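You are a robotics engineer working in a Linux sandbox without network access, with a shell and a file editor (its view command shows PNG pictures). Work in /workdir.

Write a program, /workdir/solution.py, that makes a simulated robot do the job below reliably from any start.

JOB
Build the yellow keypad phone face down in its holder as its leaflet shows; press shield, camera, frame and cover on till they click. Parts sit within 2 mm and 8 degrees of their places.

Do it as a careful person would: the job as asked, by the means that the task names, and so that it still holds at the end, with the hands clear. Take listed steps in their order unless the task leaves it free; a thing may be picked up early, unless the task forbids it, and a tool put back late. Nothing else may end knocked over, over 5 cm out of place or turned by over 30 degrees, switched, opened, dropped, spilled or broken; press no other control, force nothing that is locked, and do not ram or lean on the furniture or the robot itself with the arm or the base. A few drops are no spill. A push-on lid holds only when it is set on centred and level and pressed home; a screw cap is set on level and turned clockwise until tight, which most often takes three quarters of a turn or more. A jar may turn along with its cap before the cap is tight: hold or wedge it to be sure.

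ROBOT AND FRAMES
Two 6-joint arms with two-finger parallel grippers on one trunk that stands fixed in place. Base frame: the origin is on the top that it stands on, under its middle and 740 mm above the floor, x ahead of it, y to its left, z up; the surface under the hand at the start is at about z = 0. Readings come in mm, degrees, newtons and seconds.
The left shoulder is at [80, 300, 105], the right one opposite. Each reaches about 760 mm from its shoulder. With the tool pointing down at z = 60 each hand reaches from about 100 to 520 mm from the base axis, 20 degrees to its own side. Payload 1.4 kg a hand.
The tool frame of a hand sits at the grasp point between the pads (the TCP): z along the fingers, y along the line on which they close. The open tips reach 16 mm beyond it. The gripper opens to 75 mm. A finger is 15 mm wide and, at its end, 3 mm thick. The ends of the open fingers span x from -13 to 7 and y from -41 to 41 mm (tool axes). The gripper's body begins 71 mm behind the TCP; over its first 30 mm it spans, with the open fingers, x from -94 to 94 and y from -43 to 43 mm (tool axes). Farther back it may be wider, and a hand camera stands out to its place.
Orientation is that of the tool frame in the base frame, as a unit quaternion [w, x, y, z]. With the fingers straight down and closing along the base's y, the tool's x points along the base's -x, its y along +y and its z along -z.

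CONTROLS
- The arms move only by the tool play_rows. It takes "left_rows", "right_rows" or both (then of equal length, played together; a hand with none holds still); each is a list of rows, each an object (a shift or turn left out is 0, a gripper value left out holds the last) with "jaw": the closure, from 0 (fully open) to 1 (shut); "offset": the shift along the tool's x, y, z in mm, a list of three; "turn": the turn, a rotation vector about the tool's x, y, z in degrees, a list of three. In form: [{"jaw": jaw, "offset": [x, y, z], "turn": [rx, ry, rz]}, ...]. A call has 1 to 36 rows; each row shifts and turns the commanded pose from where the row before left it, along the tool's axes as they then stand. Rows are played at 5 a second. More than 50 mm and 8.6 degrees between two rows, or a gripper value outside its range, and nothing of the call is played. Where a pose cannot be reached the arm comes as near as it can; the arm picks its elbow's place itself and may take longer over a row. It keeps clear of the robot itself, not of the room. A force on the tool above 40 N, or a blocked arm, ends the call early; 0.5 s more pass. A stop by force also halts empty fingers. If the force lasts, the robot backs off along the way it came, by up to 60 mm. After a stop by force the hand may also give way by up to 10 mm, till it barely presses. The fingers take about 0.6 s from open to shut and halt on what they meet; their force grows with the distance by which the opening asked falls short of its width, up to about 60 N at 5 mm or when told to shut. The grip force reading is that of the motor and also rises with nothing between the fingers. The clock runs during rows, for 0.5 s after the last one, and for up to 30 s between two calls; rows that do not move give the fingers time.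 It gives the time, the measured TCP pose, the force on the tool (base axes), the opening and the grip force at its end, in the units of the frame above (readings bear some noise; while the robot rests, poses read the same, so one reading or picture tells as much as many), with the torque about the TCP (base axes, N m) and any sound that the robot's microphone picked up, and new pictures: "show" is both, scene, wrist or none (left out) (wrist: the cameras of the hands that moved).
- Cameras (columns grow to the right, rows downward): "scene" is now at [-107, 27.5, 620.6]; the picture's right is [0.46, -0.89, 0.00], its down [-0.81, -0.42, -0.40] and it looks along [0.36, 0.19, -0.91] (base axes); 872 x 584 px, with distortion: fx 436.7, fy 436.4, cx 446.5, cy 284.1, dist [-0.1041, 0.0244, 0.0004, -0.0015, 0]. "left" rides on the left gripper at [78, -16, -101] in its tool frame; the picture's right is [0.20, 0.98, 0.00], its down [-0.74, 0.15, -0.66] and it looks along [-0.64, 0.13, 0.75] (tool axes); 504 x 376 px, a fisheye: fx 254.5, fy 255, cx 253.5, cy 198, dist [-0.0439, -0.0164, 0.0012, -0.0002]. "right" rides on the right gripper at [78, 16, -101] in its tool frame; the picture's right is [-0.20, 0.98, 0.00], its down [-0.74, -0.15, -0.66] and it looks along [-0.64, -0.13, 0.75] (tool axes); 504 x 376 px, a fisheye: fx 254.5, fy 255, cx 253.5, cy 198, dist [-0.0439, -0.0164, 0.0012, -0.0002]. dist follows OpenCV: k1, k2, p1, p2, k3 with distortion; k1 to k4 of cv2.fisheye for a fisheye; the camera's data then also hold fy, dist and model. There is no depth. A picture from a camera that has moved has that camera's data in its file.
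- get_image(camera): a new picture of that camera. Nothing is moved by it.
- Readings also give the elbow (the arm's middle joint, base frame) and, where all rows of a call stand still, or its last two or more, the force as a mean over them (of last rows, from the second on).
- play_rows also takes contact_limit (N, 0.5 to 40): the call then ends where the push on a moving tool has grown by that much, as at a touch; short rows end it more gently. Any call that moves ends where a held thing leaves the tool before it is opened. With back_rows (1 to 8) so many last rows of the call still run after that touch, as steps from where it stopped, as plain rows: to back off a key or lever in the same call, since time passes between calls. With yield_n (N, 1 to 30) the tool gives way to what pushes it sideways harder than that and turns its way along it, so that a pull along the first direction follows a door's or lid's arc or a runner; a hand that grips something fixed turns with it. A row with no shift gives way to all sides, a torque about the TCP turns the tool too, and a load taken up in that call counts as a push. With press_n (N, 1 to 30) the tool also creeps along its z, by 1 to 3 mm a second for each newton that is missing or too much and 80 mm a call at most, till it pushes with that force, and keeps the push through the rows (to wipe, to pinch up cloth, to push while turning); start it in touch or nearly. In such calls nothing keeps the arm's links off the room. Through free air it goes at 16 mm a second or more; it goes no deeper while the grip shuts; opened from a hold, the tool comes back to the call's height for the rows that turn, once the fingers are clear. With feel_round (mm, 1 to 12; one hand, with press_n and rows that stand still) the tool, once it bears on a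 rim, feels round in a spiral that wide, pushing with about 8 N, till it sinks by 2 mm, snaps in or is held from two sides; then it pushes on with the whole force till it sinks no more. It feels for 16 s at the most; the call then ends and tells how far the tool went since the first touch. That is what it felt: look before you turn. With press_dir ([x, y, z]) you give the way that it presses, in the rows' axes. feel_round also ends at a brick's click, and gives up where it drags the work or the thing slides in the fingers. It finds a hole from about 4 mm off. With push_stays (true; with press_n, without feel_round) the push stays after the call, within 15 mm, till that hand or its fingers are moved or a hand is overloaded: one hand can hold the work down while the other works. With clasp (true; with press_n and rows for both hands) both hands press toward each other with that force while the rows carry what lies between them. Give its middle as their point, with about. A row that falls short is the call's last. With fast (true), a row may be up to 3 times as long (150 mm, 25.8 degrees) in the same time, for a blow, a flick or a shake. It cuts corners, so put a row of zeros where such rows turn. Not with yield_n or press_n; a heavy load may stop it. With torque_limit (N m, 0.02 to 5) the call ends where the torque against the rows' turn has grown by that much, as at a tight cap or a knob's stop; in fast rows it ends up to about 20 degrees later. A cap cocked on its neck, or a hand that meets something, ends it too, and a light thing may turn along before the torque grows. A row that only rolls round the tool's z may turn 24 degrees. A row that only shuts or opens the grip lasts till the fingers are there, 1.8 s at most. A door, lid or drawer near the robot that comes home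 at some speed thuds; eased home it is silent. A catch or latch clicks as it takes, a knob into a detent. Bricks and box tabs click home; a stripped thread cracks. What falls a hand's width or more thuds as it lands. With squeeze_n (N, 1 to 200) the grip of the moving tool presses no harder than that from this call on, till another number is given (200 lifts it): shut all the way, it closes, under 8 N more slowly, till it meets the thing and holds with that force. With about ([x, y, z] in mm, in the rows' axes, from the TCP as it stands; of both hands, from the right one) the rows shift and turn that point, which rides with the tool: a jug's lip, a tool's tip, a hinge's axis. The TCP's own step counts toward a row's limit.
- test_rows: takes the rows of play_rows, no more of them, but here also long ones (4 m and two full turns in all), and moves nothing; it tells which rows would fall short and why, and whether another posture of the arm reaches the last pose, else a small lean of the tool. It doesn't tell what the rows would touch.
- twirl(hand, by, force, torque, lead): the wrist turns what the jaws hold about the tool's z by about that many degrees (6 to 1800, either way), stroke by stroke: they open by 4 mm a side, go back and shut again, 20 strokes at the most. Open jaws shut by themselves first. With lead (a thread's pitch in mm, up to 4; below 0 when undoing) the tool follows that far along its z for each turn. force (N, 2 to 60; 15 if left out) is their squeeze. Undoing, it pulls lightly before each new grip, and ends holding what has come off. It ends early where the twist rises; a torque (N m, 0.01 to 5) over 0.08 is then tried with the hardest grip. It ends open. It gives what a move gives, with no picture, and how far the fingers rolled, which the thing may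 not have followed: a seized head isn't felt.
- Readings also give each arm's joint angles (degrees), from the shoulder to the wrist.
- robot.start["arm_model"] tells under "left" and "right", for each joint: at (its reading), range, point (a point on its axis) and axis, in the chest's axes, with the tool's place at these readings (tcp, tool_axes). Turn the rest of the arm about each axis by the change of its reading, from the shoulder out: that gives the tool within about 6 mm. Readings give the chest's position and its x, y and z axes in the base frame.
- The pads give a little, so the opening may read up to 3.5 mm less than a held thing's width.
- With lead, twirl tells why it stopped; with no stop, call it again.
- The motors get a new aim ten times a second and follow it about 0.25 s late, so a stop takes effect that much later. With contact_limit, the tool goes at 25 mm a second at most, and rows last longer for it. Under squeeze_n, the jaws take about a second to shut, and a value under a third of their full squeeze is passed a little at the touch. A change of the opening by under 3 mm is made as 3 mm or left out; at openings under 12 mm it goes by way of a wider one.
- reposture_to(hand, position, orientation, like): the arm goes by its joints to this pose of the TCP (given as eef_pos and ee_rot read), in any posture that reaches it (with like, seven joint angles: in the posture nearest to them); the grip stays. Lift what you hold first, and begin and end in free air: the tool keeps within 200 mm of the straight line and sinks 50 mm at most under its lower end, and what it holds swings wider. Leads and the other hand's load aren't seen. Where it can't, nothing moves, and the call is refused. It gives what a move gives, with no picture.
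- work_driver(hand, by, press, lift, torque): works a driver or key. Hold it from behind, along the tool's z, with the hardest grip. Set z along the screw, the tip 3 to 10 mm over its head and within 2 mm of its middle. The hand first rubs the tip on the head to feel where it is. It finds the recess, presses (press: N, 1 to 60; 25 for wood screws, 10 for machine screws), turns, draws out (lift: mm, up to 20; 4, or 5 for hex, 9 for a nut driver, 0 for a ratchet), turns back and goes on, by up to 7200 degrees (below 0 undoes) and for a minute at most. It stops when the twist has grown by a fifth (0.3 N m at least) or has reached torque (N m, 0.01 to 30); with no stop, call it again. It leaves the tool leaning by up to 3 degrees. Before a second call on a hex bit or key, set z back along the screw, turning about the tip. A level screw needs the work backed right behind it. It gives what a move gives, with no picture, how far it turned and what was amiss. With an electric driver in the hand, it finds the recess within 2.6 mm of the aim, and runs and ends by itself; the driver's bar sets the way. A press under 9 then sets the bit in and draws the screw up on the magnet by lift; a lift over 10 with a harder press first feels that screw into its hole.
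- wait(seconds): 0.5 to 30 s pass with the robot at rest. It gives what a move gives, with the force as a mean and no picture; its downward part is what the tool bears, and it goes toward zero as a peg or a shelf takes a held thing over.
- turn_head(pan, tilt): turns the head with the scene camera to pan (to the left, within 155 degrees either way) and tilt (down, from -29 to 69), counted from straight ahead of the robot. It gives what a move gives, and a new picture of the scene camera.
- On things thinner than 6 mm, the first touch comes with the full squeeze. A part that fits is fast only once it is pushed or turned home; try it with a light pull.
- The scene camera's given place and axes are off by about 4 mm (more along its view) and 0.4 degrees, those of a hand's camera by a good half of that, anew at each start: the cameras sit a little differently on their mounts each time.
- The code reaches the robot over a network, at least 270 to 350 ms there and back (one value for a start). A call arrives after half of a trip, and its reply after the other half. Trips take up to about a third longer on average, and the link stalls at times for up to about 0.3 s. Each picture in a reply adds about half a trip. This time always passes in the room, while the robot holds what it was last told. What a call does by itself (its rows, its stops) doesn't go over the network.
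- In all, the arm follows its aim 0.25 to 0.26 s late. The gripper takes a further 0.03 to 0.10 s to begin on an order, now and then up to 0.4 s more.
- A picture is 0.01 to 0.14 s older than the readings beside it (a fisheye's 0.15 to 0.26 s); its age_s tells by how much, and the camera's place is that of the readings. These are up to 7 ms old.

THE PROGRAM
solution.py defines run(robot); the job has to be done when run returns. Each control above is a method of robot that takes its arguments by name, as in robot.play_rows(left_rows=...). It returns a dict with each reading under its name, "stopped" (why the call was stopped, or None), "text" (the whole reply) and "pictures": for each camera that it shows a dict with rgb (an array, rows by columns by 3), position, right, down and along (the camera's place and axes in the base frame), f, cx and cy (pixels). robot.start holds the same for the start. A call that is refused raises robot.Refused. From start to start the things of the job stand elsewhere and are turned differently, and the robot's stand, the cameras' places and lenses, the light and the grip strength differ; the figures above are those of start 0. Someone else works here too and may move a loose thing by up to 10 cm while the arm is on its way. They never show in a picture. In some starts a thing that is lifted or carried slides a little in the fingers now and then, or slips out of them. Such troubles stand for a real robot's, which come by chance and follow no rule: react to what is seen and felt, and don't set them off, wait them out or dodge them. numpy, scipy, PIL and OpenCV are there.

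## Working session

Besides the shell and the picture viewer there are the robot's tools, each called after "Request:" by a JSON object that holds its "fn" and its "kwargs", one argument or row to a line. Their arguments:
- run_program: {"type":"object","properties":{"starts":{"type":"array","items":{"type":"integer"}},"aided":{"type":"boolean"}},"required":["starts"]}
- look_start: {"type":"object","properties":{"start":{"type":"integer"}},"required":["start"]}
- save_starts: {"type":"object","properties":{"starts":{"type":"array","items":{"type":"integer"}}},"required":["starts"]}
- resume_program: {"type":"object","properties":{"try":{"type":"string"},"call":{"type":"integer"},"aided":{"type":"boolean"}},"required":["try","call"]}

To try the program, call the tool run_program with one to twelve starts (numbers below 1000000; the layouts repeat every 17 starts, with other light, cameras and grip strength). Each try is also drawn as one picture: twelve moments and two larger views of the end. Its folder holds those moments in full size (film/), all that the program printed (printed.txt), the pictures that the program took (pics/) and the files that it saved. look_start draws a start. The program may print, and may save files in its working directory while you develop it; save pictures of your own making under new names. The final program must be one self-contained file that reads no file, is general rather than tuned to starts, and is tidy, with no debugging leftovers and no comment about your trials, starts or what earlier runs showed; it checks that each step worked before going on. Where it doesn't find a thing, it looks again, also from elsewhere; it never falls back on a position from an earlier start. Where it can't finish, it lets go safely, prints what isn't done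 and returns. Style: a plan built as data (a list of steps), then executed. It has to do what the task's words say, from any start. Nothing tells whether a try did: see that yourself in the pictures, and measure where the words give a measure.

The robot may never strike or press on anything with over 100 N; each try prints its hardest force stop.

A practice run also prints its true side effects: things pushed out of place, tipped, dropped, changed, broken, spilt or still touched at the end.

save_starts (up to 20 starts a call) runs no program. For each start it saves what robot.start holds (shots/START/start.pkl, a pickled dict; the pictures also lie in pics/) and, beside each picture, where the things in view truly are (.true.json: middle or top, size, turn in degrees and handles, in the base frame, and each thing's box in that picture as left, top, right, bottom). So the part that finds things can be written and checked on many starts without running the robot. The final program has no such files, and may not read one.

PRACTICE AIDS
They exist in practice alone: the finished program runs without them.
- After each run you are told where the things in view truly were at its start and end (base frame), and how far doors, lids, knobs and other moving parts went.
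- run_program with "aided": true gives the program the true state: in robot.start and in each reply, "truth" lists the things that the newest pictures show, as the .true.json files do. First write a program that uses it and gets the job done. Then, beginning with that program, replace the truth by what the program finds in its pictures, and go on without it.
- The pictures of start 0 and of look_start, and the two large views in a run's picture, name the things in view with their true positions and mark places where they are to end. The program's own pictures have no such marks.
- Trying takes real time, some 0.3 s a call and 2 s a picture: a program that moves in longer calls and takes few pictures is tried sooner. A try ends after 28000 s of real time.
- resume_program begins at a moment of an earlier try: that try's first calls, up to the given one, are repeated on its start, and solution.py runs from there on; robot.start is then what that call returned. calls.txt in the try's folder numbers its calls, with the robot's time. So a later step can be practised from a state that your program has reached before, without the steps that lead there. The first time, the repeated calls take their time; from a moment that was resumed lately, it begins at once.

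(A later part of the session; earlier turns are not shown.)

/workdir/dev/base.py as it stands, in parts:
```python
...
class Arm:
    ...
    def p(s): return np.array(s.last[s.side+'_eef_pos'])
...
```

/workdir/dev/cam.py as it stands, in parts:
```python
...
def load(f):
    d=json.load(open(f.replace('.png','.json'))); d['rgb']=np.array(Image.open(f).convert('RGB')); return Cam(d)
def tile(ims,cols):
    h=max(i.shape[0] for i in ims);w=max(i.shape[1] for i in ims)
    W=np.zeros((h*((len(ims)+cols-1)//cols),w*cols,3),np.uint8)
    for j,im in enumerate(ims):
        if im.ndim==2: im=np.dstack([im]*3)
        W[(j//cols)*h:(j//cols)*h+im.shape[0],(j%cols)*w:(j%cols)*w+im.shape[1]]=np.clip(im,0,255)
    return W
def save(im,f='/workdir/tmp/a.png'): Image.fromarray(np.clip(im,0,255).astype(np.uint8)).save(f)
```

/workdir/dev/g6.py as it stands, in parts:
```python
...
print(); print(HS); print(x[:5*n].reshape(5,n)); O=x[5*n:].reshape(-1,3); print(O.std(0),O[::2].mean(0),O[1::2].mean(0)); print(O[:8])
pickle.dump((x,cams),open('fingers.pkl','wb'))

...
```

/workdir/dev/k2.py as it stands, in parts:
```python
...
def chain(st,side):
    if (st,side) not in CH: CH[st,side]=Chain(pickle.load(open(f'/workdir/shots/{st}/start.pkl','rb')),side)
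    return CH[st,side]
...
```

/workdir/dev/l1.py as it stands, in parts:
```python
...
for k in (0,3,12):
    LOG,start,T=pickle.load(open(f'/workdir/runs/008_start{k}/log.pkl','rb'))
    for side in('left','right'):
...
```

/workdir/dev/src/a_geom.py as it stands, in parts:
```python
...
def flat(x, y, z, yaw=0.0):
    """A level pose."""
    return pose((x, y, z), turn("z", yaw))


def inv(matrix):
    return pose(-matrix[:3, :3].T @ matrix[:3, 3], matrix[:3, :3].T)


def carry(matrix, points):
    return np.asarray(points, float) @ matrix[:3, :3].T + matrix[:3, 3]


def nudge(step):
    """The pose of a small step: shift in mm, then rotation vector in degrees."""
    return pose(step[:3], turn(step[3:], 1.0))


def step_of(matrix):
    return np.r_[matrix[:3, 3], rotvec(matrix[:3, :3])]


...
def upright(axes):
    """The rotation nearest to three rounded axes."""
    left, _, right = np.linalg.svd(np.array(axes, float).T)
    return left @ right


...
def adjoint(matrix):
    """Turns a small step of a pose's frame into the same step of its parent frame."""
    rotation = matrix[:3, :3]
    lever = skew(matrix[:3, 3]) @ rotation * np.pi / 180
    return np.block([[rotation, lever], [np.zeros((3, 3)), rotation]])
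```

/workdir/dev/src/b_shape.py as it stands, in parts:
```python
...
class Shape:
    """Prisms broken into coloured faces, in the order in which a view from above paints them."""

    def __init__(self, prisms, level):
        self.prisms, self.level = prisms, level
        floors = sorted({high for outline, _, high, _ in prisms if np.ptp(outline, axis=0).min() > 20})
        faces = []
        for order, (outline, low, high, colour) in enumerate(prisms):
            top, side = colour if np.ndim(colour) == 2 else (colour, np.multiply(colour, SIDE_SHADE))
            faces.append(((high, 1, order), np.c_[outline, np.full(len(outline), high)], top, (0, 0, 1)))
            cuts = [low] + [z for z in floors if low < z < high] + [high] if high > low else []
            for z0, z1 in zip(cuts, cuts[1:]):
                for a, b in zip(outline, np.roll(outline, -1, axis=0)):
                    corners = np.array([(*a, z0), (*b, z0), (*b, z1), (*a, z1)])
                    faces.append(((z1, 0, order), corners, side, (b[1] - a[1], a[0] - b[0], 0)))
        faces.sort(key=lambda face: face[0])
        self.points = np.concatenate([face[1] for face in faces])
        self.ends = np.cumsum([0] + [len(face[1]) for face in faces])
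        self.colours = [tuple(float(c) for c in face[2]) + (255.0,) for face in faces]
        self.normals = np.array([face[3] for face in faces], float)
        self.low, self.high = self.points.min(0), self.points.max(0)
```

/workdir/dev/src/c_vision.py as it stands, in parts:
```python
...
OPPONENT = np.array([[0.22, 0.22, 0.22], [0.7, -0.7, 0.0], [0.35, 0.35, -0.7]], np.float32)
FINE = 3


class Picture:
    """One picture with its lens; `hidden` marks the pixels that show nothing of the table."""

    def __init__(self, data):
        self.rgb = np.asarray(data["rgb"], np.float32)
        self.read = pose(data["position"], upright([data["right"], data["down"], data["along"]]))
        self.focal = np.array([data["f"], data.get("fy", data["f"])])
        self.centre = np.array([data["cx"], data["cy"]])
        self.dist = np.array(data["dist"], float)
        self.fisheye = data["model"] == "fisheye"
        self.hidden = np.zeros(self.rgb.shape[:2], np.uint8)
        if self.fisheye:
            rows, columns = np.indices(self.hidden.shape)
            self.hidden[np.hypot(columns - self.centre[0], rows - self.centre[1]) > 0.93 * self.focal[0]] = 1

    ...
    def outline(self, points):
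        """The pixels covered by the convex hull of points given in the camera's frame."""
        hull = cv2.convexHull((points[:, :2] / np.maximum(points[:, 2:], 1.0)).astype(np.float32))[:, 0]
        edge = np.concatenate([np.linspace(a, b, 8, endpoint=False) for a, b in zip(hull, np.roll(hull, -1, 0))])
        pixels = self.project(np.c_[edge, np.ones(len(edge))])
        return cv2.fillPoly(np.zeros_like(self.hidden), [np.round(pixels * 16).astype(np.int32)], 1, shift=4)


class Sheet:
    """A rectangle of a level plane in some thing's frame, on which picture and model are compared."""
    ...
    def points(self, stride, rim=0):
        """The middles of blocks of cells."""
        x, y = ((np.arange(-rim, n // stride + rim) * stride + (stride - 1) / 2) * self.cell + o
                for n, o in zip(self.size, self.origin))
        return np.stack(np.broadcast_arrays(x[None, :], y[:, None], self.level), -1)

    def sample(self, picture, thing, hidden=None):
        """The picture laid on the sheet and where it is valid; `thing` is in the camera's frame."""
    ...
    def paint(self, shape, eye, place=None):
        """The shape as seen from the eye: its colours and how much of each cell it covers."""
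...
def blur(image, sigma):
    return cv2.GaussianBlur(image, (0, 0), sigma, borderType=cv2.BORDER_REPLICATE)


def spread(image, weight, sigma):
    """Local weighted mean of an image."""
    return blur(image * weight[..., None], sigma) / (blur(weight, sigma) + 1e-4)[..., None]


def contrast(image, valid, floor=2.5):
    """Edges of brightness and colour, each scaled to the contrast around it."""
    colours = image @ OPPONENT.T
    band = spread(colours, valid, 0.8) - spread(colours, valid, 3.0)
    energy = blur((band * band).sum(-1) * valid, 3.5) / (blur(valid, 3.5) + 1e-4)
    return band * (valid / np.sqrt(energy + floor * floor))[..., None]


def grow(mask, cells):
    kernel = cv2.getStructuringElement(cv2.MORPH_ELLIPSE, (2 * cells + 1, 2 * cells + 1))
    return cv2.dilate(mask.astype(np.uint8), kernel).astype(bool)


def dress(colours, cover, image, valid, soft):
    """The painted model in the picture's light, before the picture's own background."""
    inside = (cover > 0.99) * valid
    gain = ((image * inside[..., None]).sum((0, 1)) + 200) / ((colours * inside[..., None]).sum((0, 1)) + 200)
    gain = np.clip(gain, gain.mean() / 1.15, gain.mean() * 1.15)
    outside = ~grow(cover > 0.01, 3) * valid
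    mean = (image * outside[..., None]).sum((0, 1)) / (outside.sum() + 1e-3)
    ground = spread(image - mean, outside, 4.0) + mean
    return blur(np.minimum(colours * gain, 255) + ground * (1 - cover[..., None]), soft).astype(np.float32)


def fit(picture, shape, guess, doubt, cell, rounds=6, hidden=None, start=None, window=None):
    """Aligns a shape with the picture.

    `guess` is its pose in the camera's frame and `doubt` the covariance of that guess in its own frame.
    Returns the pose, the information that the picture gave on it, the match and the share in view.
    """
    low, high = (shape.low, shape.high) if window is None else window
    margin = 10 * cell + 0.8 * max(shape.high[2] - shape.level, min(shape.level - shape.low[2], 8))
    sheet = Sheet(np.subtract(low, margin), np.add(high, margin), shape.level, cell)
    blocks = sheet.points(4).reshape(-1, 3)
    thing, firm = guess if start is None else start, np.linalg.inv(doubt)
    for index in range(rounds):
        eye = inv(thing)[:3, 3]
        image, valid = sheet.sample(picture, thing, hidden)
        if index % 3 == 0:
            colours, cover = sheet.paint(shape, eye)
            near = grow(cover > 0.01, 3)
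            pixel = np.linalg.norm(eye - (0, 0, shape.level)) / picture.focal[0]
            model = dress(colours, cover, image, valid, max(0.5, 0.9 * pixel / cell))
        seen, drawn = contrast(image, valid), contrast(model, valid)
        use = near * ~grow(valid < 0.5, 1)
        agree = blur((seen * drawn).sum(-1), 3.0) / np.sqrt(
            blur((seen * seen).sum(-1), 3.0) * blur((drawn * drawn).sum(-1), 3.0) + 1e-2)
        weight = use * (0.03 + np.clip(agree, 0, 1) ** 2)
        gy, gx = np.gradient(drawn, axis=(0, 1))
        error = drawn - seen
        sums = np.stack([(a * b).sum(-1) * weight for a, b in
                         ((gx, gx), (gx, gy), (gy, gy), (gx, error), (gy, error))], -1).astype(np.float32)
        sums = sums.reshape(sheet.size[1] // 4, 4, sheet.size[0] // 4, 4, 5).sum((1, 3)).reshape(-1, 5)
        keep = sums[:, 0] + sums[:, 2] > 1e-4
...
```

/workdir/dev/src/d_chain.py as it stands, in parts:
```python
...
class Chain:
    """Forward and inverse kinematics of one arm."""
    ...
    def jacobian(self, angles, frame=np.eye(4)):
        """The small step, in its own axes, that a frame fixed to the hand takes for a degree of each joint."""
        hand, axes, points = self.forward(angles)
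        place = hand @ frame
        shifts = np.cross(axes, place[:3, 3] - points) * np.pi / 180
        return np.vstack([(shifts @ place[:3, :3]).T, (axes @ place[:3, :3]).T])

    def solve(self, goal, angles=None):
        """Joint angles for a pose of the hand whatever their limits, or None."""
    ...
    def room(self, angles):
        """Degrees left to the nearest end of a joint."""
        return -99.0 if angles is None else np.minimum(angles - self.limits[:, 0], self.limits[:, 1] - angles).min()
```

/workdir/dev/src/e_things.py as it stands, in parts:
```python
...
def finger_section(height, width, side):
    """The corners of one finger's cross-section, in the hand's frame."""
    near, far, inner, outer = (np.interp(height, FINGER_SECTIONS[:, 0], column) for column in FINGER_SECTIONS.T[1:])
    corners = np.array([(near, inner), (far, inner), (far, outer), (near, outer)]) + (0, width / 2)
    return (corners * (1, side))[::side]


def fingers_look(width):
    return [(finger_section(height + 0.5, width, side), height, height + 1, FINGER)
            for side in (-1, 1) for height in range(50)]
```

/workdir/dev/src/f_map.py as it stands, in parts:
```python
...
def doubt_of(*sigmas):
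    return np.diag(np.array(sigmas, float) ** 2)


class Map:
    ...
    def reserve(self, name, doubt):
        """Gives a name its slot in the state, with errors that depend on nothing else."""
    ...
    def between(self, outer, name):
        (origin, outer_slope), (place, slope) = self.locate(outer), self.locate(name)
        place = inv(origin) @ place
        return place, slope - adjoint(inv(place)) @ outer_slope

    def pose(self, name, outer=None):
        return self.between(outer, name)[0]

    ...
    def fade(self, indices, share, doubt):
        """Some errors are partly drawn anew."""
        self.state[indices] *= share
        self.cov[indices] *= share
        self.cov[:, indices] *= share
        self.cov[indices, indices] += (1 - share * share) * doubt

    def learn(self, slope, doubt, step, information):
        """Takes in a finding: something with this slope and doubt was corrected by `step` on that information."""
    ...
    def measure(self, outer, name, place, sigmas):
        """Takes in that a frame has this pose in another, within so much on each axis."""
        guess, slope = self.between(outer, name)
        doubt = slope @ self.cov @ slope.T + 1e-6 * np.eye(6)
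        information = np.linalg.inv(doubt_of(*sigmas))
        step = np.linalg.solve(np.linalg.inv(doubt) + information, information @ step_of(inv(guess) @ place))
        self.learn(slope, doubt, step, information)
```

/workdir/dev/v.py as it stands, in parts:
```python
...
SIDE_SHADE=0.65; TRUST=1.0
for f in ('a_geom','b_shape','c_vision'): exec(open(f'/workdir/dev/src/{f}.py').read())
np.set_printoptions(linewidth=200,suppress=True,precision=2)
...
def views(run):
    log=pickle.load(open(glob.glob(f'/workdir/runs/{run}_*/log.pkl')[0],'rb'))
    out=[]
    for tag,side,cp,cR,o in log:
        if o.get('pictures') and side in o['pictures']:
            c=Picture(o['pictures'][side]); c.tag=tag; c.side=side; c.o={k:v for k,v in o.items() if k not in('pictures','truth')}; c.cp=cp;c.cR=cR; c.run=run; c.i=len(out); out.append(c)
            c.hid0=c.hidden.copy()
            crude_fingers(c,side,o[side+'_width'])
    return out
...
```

```bash
cd /workdir/dev; cp src/c_vision.py old_vision.py; cp src/b_shape.py old_shape.py; sed -i "s#for f in ('a_geom','b_shape','c_vision'): exec(open(f'/workdir/dev/src/{f}.py').read())#for f in ('src/a_geom','old_shape','old_vision'): exec(open(f'/workdir/dev/{f}.py').read())#" v.py
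python - <<'EOF'
s=open('src/b_shape.py').read()
s=s.replace('''    def __init__(self, prisms, level):
        self.prisms, self.level = prisms, level
''','''    def __init__(self, prisms, level=None):
        self.level = np.median([high for _, _, high, _ in prisms]) if level is None else level
''').replace('np.multiply(colour, SIDE_SHADE)','np.multiply(colour, 0.65)')
open('src/b_shape.py','w').write(s)
s=open('src/c_vision.py').read()
s=s[:s.index('def dress(')]
s=s.replace('FINE = 3\n','FINE = 3        # a model is painted this much finer than it is compared\nTRUST = 0.1     # neighbouring cells are far from independent witnesses\n')
s=s.replace('''    def __init__(self, data):
        self.rgb = np.asarray(data["rgb"], np.float32)
        self.read = pose(data["position"], upright([data["right"], data["down"], data["along"]]))
''','''    def __init__(self, data, camera):
        self.camera = camera
        self.rgb = np.asarray(data["rgb"], np.float32)
        self.read = pose(data["position"], upright([data["right"], data["down"], data["along"]]))
''')
s+='''def dress(colours, cover, image, valid, soft):
    """The painted model in the picture's light, before the picture's own background."""
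    inside = (cover > 0.99) * valid
    gain = ((image * inside[..., None]).sum((0, 1)) + 200) / ((colours * inside[..., None]).sum((0, 1)) + 200)
    gain = np.clip(gain, gain.mean() / 1.15, gain.mean() * 1.15)
    outside = ~grow(cover > 0.01, 3) * valid
    mean = (image * outside[..., None]).sum((0, 1)) / (outside.sum() + 1e-3)
    ground = spread(image - mean, outside, 4.0) + mean
    return blur(np.minimum(colours * gain, 255) + ground * (1 - cover[..., None]), soft).astype(np.float32)


@dataclass
class Fit:
    place: np.ndarray        # the thing's pose in the camera's frame
    information: np.ndarray  # what the picture told about that pose
    match: float             # 1 where picture and model agree fully
    seen: float              # the share of the thing that is in view


def fit(picture, shape, guess, doubt, cell, start=None, hidden=None, window=None, backdrop=None, rounds=9):
    """Aligns a shape with the picture.

    `guess` is its pose in the camera's frame and `doubt` the covariance of that guess in its own frame.
    `backdrop` is the shape and pose of what it lies on.
    """
    low, high = (shape.low, shape.high) if window is None else window
    margin = 10 * cell + 0.8 * max(shape.high[2] - shape.level, min(shape.level - shape.low[2], 8))
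    sheet = Sheet(np.subtract(low, margin), np.add(high, margin), shape.level, cell)
    blocks = sheet.points(4).reshape(-1, 3)
    thing, firm = guess if start is None else start, np.linalg.inv(doubt)
    for index in range(rounds):
        eye = inv(thing)[:3, 3]
        image, valid = sheet.sample(picture, thing, hidden)
        if index % 3 == 0 or backdrop:
            colours, cover = sheet.paint(shape, eye)
            near = grow(cover > 0.01, 3)
            soft = max(0.5, 0.9 * np.linalg.norm(eye - blocks.mean(0)) / picture.focal[0] / cell)
            under, below = sheet.paint(backdrop[0], eye, inv(thing) @ backdrop[1]) if backdrop else (0, 0)
            model = dress(colours + under * (1 - cover[..., None]), cover + below * (1 - cover), image, valid, soft)
        seen, drawn = contrast(image, valid), contrast(model, valid)
        use = near * ~grow(valid < 0.5, 1)
        weight = use * (0.03 + np.clip(agreement(seen, drawn), 0, 1) ** 2)
        gy, gx = np.gradient(drawn, axis=(0, 1))
        error = drawn - seen
        sums = np.stack([(a * b).sum(-1) * weight for a, b in
                         ((gx, gx), (gx, gy), (gy, gy), (gx, error), (gy, error))], -1).astype(np.float32)
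        sums = sums.reshape(sheet.size[1] // 4, 4, sheet.size[0] // 4, 4, 5).sum((1, 3)).reshape(-1, 5)
        keep = sums[:, 0] + sums[:, 2] > 1e-4
        sums, spots = sums[keep], blocks[keep]
        motion = np.zeros((len(spots), 3, 6))
        motion[:, :, :3] = np.eye(3)
        motion[:, :, 3:] = np.cross(np.eye(3)[None], spots[:, None]).transpose(0, 2, 1) * np.pi / 180
        slant = (spots - eye)[:, :2] / (spots - eye)[:, 2:]
        flow = (motion[:, :2] - slant[..., None] * motion[:, 2:]) / cell
        information = np.einsum("nia,nij,njb->ab", flow, sums[:, [[0, 1], [1, 2]]], flow, optimize=True) * TRUST
        pull = np.einsum("nia,ni->a", flow, sums[:, 3:]) * TRUST
        step = np.linalg.solve(information + firm, 1.3 * pull - firm @ step_of(inv(guess) @ thing))
        thing = thing @ nudge(step)
        if index >= 3 and np.abs(flow @ step).max(initial=0) < 0.06:
            break
    if backdrop:
        bare = contrast(dress(under, below, image, valid, soft), valid)
        seen, drawn = seen - bare, drawn - bare
    power = (drawn * drawn).sum(-1) * use
    match = (agreement(seen, drawn) * power).sum() / (power.sum() + 1e-3)
    return Fit(thing, information, float(match), float((valid * cover).sum() / (cover.sum() + 1e-3)))


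def search(picture, shape, guess, reach, yaws, cell, hidden=None, count=1):
    """Slides and turns a shape in its own plane round a guess; the best (score, pose) pairs, best first."""
    radius = np.hypot(*np.maximum(-shape.low, shape.high)[:2]) + 6 * cell
    field = Sheet(np.full(2, -reach - radius), np.full(2, reach + radius), shape.level, cell)
    image, valid = field.sample(picture, guess, hidden)
    if not valid.any():
        return []
    seen = contrast(image, valid)
    energy = (seen * seen).sum(-1) + 0.35
    eye = inv(guess)[:3, 3]
    soft = max(0.4, 0.8 * np.linalg.norm(eye) / picture.focal[0] / cell)
    ground = np.median(image[valid > 0], 0)
    found = []
    for yaw in yaws:
        extent = np.minimum(np.abs(carry(flat(0, 0, 0, yaw), shape.points)).max(0) + 5 * cell, radius)
        patch = Sheet(-extent, extent, shape.level, cell)
        colours, cover = patch.paint(shape, eye, flat(0, 0, 0, yaw))
        near = grow(cover > 0.01, 2).astype(np.float32)
        model = blur((colours + ground * (1 - cover[..., None])).astype(np.float32), soft)
        drawn = contrast(model, np.ones_like(near)) * near[..., None]
        power = (drawn * drawn).sum(-1)
        level = np.maximum(cv2.matchTemplate(energy, power / power.sum(), cv2.TM_CCORR), 0.35)
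        scores = cv2.matchTemplate(seen, drawn / power.sum(), cv2.TM_CCORR) / np.sqrt(level)
        rows, columns = np.indices(scores.shape)
        x, y = columns * cell + field.origin[0] - patch.origin[0], rows * cell + field.origin[1] - patch.origin[1]
        scores[np.maximum(np.abs(x), np.abs(y)) > reach] = -1
        for _ in range(count):
            best = np.unravel_index(scores.argmax(), scores.shape)
            found.append((float(scores[best]), guess @ flat(x[best], y[best], 0, yaw)))
            scores[np.hypot(x - x[best], y - y[best]) < radius / 2] = -1
    distinct = []
    for score, thing in sorted(found, key=lambda pair: -pair[0]):
        if all(np.linalg.norm(thing[:3, 3] - other[:3, 3]) > radius / 2 for _, other in distinct):
            distinct.append((score, thing))
    return distinct[:count]
'''
s=s.replace('def grow(mask','''def agreement(one, other):
    """Local correlation of two contrast images."""
    return blur((one * other).sum(-1), 3.0) / np.sqrt(
        blur((one * one).sum(-1), 3.0) * blur((other * other).sum(-1), 3.0) + 1e-2)


def grow(mask''')
open('src/c_vision.py','w').write(s)
EOF
cat > src/0_head.py <<'EOF'
"""Builds the yellow keypad phone face down in its holder, in the order of its leaflet.

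Drawn models of the parts are aligned with the cameras' pictures. A Kalman filter holds the poses of all
things together with the errors of the arms' readings, so each look also calibrates the arm that took it.
Lengths are in mm, angles in degrees and forces in N.
"""
from dataclasses import dataclass

import cv2
import numpy as np
from scipy.spatial.transform import Rotation
EOF
cat > src/g_hand.py <<'EOF'
# ---------------------------------------------------------------- the hands

DRAG = np.array([0.35, 0.65, 0.42, 0.4, 0.5, 0.5])      # friction: how far each joint trails its command
SAG = np.array([0, -0.05, 0.1, 0, 0, 0])
# Errors of an arm's readings: joint offsets, joint gains per 100 degrees, the foot's pose, and what those leave over.
OFFSET, GAIN, FOOT, LOOSE = slice(0, 6), slice(6, 12), slice(12, 18), slice(18, 24)
LOOSE_DOUBT = np.array([0.4, 0.4, 0.4, 0.15, 0.15, 0.1]) ** 2
ARM_DOUBT = np.diag(np.r_[np.array([0.4, 0.4, 0.5, 2.2, 1.8, 2.2] + [0.5] * 6 + [15, 15, 15, 0.2, 0.3, 0.2]) ** 2, LOOSE_DOUBT])
OPEN = 75.0


class Trouble(Exception):
    """A step did not go as it should."""


class Hand:
    """One arm with its gripper and camera. Goals are true poses, as far as the map knows them."""

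    def __init__(self, robot, world, side):
        self.robot, self.world, self.side, self.camera = robot, world, side, side + " camera"
        self.chain = Chain(robot.start, side)
        self.angles, self.sag, self.holding = self.chain.rest, SAG.copy(), None
        self.aim = self.angles - self.sag
        self.slot = world.reserve(side, ARM_DOUBT)
        world.arms[side] = self
        world.state[self.slot][[OFFSET.start + 1, FOOT.start + 4]] = 0.7, -0.9
        world.measure(None, side, self.chain.home, (1.5, 1.5, 2.5, 50, 50, 50))
        mount = inv(self.chain.home) @ Picture(robot.start["pictures"][side], self.camera).read
        world.put(self.camera, side, mount, doubt_of(1.6, 1.6, 2.2, 0.2, 0.2, 0.2))
        world.put(side + " fingers", side, np.eye(4), np.zeros((6, 6)))
        self.note(robot.start)

    def true_pose(self, angles=None):
        """The hand's pose at these readings, and how it depends on the arm's errors."""
        angles = self.angles if angles is None else angles
        errors, travel = self.world.state[self.slot], (angles - self.chain.rest) / 100
        angles = angles + errors[OFFSET] + errors[GAIN] * travel
        foot = pose(self.chain.points[0])
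        place = foot @ nudge(errors[FOOT]) @ inv(foot) @ self.chain.hand(angles) @ nudge(errors[LOOSE])
        slope = self.chain.jacobian(angles)
        return place, np.hstack([slope, slope * travel, adjoint(inv(place) @ foot), np.eye(6)])

    @property
    def place(self):
        return self.true_pose()[0]

    def readings_for(self, goal):
        """The joint readings at which the hand truly has this pose, or None."""
        angles = self.chain.solve(goal)
        for _ in range(3):
            if angles is not None:
                angles = self.chain.solve(goal @ inv(self.true_pose(angles)[0]) @ self.chain.hand(angles), angles)
        return angles

    def reaches(self, *goals):
        return all(self.chain.room(self.readings_for(goal)) > 2.5 for goal in goals)

    def note(self, reply):
        """Takes in the readings; the position, which is given more finely, refines the angles."""
        angles = np.array(reply[self.side + "_joint angles"])[self.chain.joints]
        miss = carry(HAND @ inv(self.chain.hand(angles)), reply[self.side + "_eef_pos"])
        angles = angles + np.linalg.pinv(self.chain.jacobian(angles, inv(HAND))[:3]) @ miss
        share = np.exp(-np.linalg.norm(angles - self.angles) / 60)
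        self.world.fade(np.arange(len(self.world.state))[self.slot][LOOSE], share, LOOSE_DOUBT)
        self.reply, self.angles, self.width = reply, angles, reply[self.side + "_width"]

    def rows(self, aims, pace=1.0):
        """Rows that take the command through these joint angles, with the height changing evenly."""
        rows, last = [], self.aim
        for aim in aims:
            start, end = self.chain.hand(last), self.chain.hand(aim)
            change = step_of(inv(start) @ end)
            count = int(max(np.linalg.norm(change[:3]) / 36, np.linalg.norm(change[3:]) / 7, np.abs(aim - last).max() / 9) / pace) + 1
            here = start
            for share in np.arange(1, count + 1) / count:
                there = self.chain.hand(last + share * (aim - last))
                there[2, 3] = start[2, 3] + share * (end[2, 3] - start[2, 3])
                step = step_of(HAND @ inv(here) @ there @ inv(HAND))
                rows.append({"offset": step[:3].tolist(), "turn": step[3:].tolist()})
                here = there
            last = aim
        return rows

    def play(self, aims, pace=1.0, opening=None, look=False, **options):
        rows = self.rows(aims, pace)
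        if opening is not None:
            rows[0]["jaw"] = float(np.clip(1 - opening / OPEN, 0, 1))
        for first in range(0, len(rows), 36):
            show = {"show": "wrist"} if look and first + 36 >= len(rows) else {}
            self.note(self.robot.play_rows(**{self.side + "_rows": rows[first:first + 36]}, **show, **options))
            if self.reply["stopped"] or "out of reach" in self.reply["text"]:
                self.aim = self.angles - self.sag
                raise Trouble(f"the {self.side} arm stopped short: {self.reply['stopped'] or 'out of reach'}")
        self.aim = aims[-1]

    def drive(self, angles, by_way_of=(), **options):
        """Takes the joints to these readings: each is led by its friction's lag, then left at ease."""
        way = angles - (by_way_of[-1] if len(by_way_of) else self.angles)
        edge = angles - self.sag + np.sign(way) * DRAG * (np.abs(way) > 0.04)
        near = edge - way * min(0.5, 1.5 / (np.abs(way).max() + 1e-6))
        lead_in = [near] if np.abs(way).max() > 1.5 else []
        self.play([stop - self.sag for stop in by_way_of] + lead_in + [edge, edge, angles - self.sag], **options)
        self.sag += 0.4 * np.clip(self.angles - angles, -1, 1) * (np.abs(way) > 1.0)

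    def go(self, *goals, **options):
        stops = [self.readings_for(goal) for goal in goals]
        if min(self.chain.room(stop) for stop in stops) < 1.5:
            raise Trouble(f"the {self.side} hand cannot get there")
        self.drive(stops[-1], stops[:-1], **options)

    def grip(self, opening, squeeze=200, look=False):
        self.play([self.angles - self.sag] * 3, opening=opening, squeeze_n=squeeze, look=look)

    def picture(self):
        """The picture of the last reply, or else a new one, with the gripper marked as hidden."""
        if self.side not in (self.reply.get("pictures") or {}):
            self.note(self.robot.get_image(camera=self.side))
        picture = Picture(self.reply["pictures"][self.side], self.camera)
        hand = self.world.pose(self.side, self.camera)
        picture.hidden |= picture.outline(carry(hand, PALM))
        picture.fingers = np.zeros_like(picture.hidden)
        for side in (-1, 1):
            sections = [np.c_[finger_section(z, self.width, side), np.full(4, z)] for z in FINGER_SECTIONS[:, 0]]
            for pair in zip(sections, sections[1:]):
                picture.fingers |= picture.outline(carry(hand, np.vstack(pair)))
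        return picture
EOF
cat > w.py <<'EOF'
# loads the final-style sources for offline work
import glob, pickle, time, json, os
for f in sorted(glob.glob('/workdir/dev/src/*.py')): exec(compile(open(f).read(),f,'exec'))
from cam import tile, save
np.set_printoptions(linewidth=200,suppress=True,precision=2)
def unslim(p): return dict(p,rgb=cv2.imdecode(np.frombuffer(p['rgb'],np.uint8),1)) if isinstance(p['rgb'],bytes) else p
def unslim_reply(o): return dict(o,pictures={c:unslim(p) for c,p in (o.get('pictures') or {}).items()})
def tpose(t): return flat(*t['centre'][:2],t['foot_top_z'][0],t['yaw'])
S8=[0,1,2,3,4,5,6,8,10,12,13,14]
NAMES={'shell':'front shell','keypad':'rubber keypad','display':'display module','earpiece':'blue earpiece','board':'circuit board','lamp':'torch lamp','motor':'vibration motor','speaker':'ringer speaker','sim':'sim card','battery':'green battery','shield':'shield can','camera':'square camera','frame':'inner frame','cover':'battery cover'}
def show(p,shape,T,cell=0.5,window=None,hidden=None):
    lo,hi=window or (shape.low-8,shape.high+8)
    sh=Sheet(np.array(lo),np.array(hi),shape.level,cell); im,val=sh.sample(p,T,hidden); c,cv=sh.paint(shape,inv(T)[:3,3])
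    return np.hstack([(im*(0.4+0.8*val[...,None]))[::-1],dress(c,cv,im,val,0.45/cell)[::-1]*1.2])
class Fake:
    def __init__(s,start): s.start=start
EOF
cat > t1.py <<'EOF'
# finger calibration with fit() against the edge-point fit
from w import *
x,cams=pickle.load(open('fingers.pkl','rb')); O=x[35:].reshape(-1,3); E=[]; ims=[]
for k in S8:
    LOG,start,T=pickle.load(open(f'/workdir/runs/008_start{k}/log.pkl','rb')); start=unslim_reply(start)
    for side in('left','right'):
        W=Map(); h=Hand(Fake(start),W,side); m0=W.pose(side,h.camera)
        L=[start]+sorted([e['o'] for e in LOG if side in e['o']['pictures'] and e['o'][side+'_width']>15],key=lambda o:o[side+'_width'])[:2]; ms=[]
        for o in L:
            h.note(unslim_reply(o)); p=h.picture(); S=Shape(fingers_look(h.width),0)
            g,sl=W.between(h.camera,side+' fingers'); d=sl@W.cov@sl.T+doubt_of(.1,.1,.1,.02,.02,.02); win=((-10,-h.width/2-12),(42,h.width/2+12))
            f=fit(p,S,g,d,1.2,window=win); f=fit(p,S,g,d,0.5,start=f.place,window=win); ms.append(round(f.match,2))
            if f.match>0.5: W.learn(sl,d,step_of(inv(g)@f.place),f.information)
            if k==4: q=h.picture(); ims.append(q.rgb*(1-0.5*(q.hidden|q.fingers)[...,None])+np.array([90,0,0])*(q.hidden|q.fingers)[...,None])
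        g,sl=W.between(h.camera,side); e=step_of(inv(m0)@g); E.append(e[:3]-O[cams.index((k,side))]); print(k,side,ms,e,E[-1],np.sqrt(np.diag(sl@W.cov@sl.T))[:3])
print(np.mean(E,0),np.std(E,0),np.mean(E[::2],0)); save(tile(ims,3))
EOF
time OMP_NUM_THREADS=1 python t1.py
```

```text
0 left [0.93, 0.91, 0.89] [-1.25  3.75  2.75 -0.15 -0.23  0.37] [ 0.23 -0.1   0.18] [0.12 0.08 0.23]
0 right [0.92, 0.92, 0.91] [-0.25 -0.57  1.3  -0.22 -0.08 -0.09] [-0.11  0.05  0.08] [0.1  0.08 0.18]
1 left [0.91, 0.9, 0.83] [-0.64  0.99 -1.07 -0.33 -0.08  0.5 ] [ 0.38 -0.24 -0.47] [0.13 0.09 0.24]
1 right [0.93, 0.93, 0.91] [ 0.85  0.37 -0.37  0.06 -0.17  0.03] [-0.07 -0.02  0.45] [0.12 0.08 0.23]
2 left [0.93, 0.74, 0.88] [ 0.69 -0.54  3.41 -0.25 -0.26  0.33] [ 0.33 -0.16 -0.48] [0.13 0.09 0.23]
2 right [0.89, 0.87, 0.92] [-0.24 -1.12 -0.8  -0.03 -0.2  -0.33] [ 0.2  -0.23  0.43] [0.11 0.08 0.22]
3 left [0.94, 0.77, 0.91] [ 0.51  0.11 -0.86 -0.23 -0.04  0.37] [ 0.03 -0.35 -0.03] [0.13 0.09 0.23]
3 right [0.91, 0.87, 0.87] [-1.27 -0.78  2.32  0.01 -0.23  0.01] [-0.16 -0.07  0.59] [0.13 0.08 0.23]
4 left [0.93, 0.9, 0.79] [ 0.86 -1.3  -0.35 -0.09 -0.13 -0.11] [ 0.28 -0.27 -0.25] [0.13 0.09 0.24]
4 right [0.93, 0.91, 0.89] [-0.48  2.52 -2.39  0.   -0.13  0.25] [-0.74 -0.21  1.05] [0.12 0.08 0.23]
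5 left [0.96, 0.8, 0.91] [ 0.58  1.51 -0.03 -0.22 -0.21  0.33] [-0.06 -0.    0.56] [0.12 0.08 0.22]
5 right [0.93, 0.84, 0.84] [-0.75 -1.02  0.97  0.03 -0.19 -0.13] [ 0.64 -0.07 -0.17] [0.13 0.08 0.23]
6 left [0.93, 0.88, 0.76] [ 0.69 -0.29  0.2  -0.2  -0.18  0.15] [ 0.37 -0.04  0.09] [0.13 0.09 0.24]
6 right [0.89, 0.86, 0.87] [ 0.08 -2.09  1.5  -0.1  -0.25  0.1 ] [-0.16  0.15  0.93] [0.13 0.09 0.24]
8 left [0.96, 0.73, 0.91] [ 1.88  0.74 -1.97 -0.2  -0.19  0.24] [ 0.15 -0.31 -0.09] [0.13 0.09 0.23]
8 right [0.93, 0.89, 0.88] [-0.63 -0.27  0.37 -0.07 -0.16  0.2 ] [ 0.05 -0.32 -0.14] [0.13 0.08 0.23]
10 left [0.93, 0.94, 0.9] [ 3.14 -0.87 -3.29 -0.39 -0.17  0.22] [0.15 0.07 0.07] [0.13 0.08 0.24]
10 right [0.89, 0.86, 0.81] [-0.92 -0.06  3.99 -0.04 -0.24  0.21] [-0.09  0.11  0.65] [0.13 0.09 0.24]
12 left [0.93, 0.91, 0.81] [ 3.    3.67 -4.83 -0.08  0.01  0.24] [ 0.24  0.04 -0.68] [0.12 0.09 0.22]
12 right [0.92, 0.88, 0.91] [-0.3   2.1  -0.16  0.09 -0.07  0.09] [-0.41  0.06  0.47] [0.13 0.08 0.23]
13 left [0.95, 0.91, 0.91] [-4.06 -1.69  4.46 -0.13 -0.21 -0.  ] [0.3  0.11 0.57] [0.12 0.08 0.22]
13 right [0.92, 0.92, 0.91] [ 2.01 -1.71 -0.96 -0.1  -0.19 -0.14] [-0.01  0.08  0.63] [0.12 0.08 0.22]
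14 left [0.94, 0.78, 0.82] [-1.47 -1.02 -2.06 -0.18 -0.06  0.05] [-0.22 -0.    0.61] [0.11 0.09 0.22]
14 right [0.91, 0.92, 0.92] [-0.71 -3.19  3.15 -0.15 -0.17  0.22] [0.01 0.05 0.27] [0.13 0.08 0.23]
[ 0.06 -0.07  0.22] [0.28 0.15 0.44] [ 0.18 -0.1   0.01]
real	0m16.458s
user	0m16.205s
sys	0m0.312s
```

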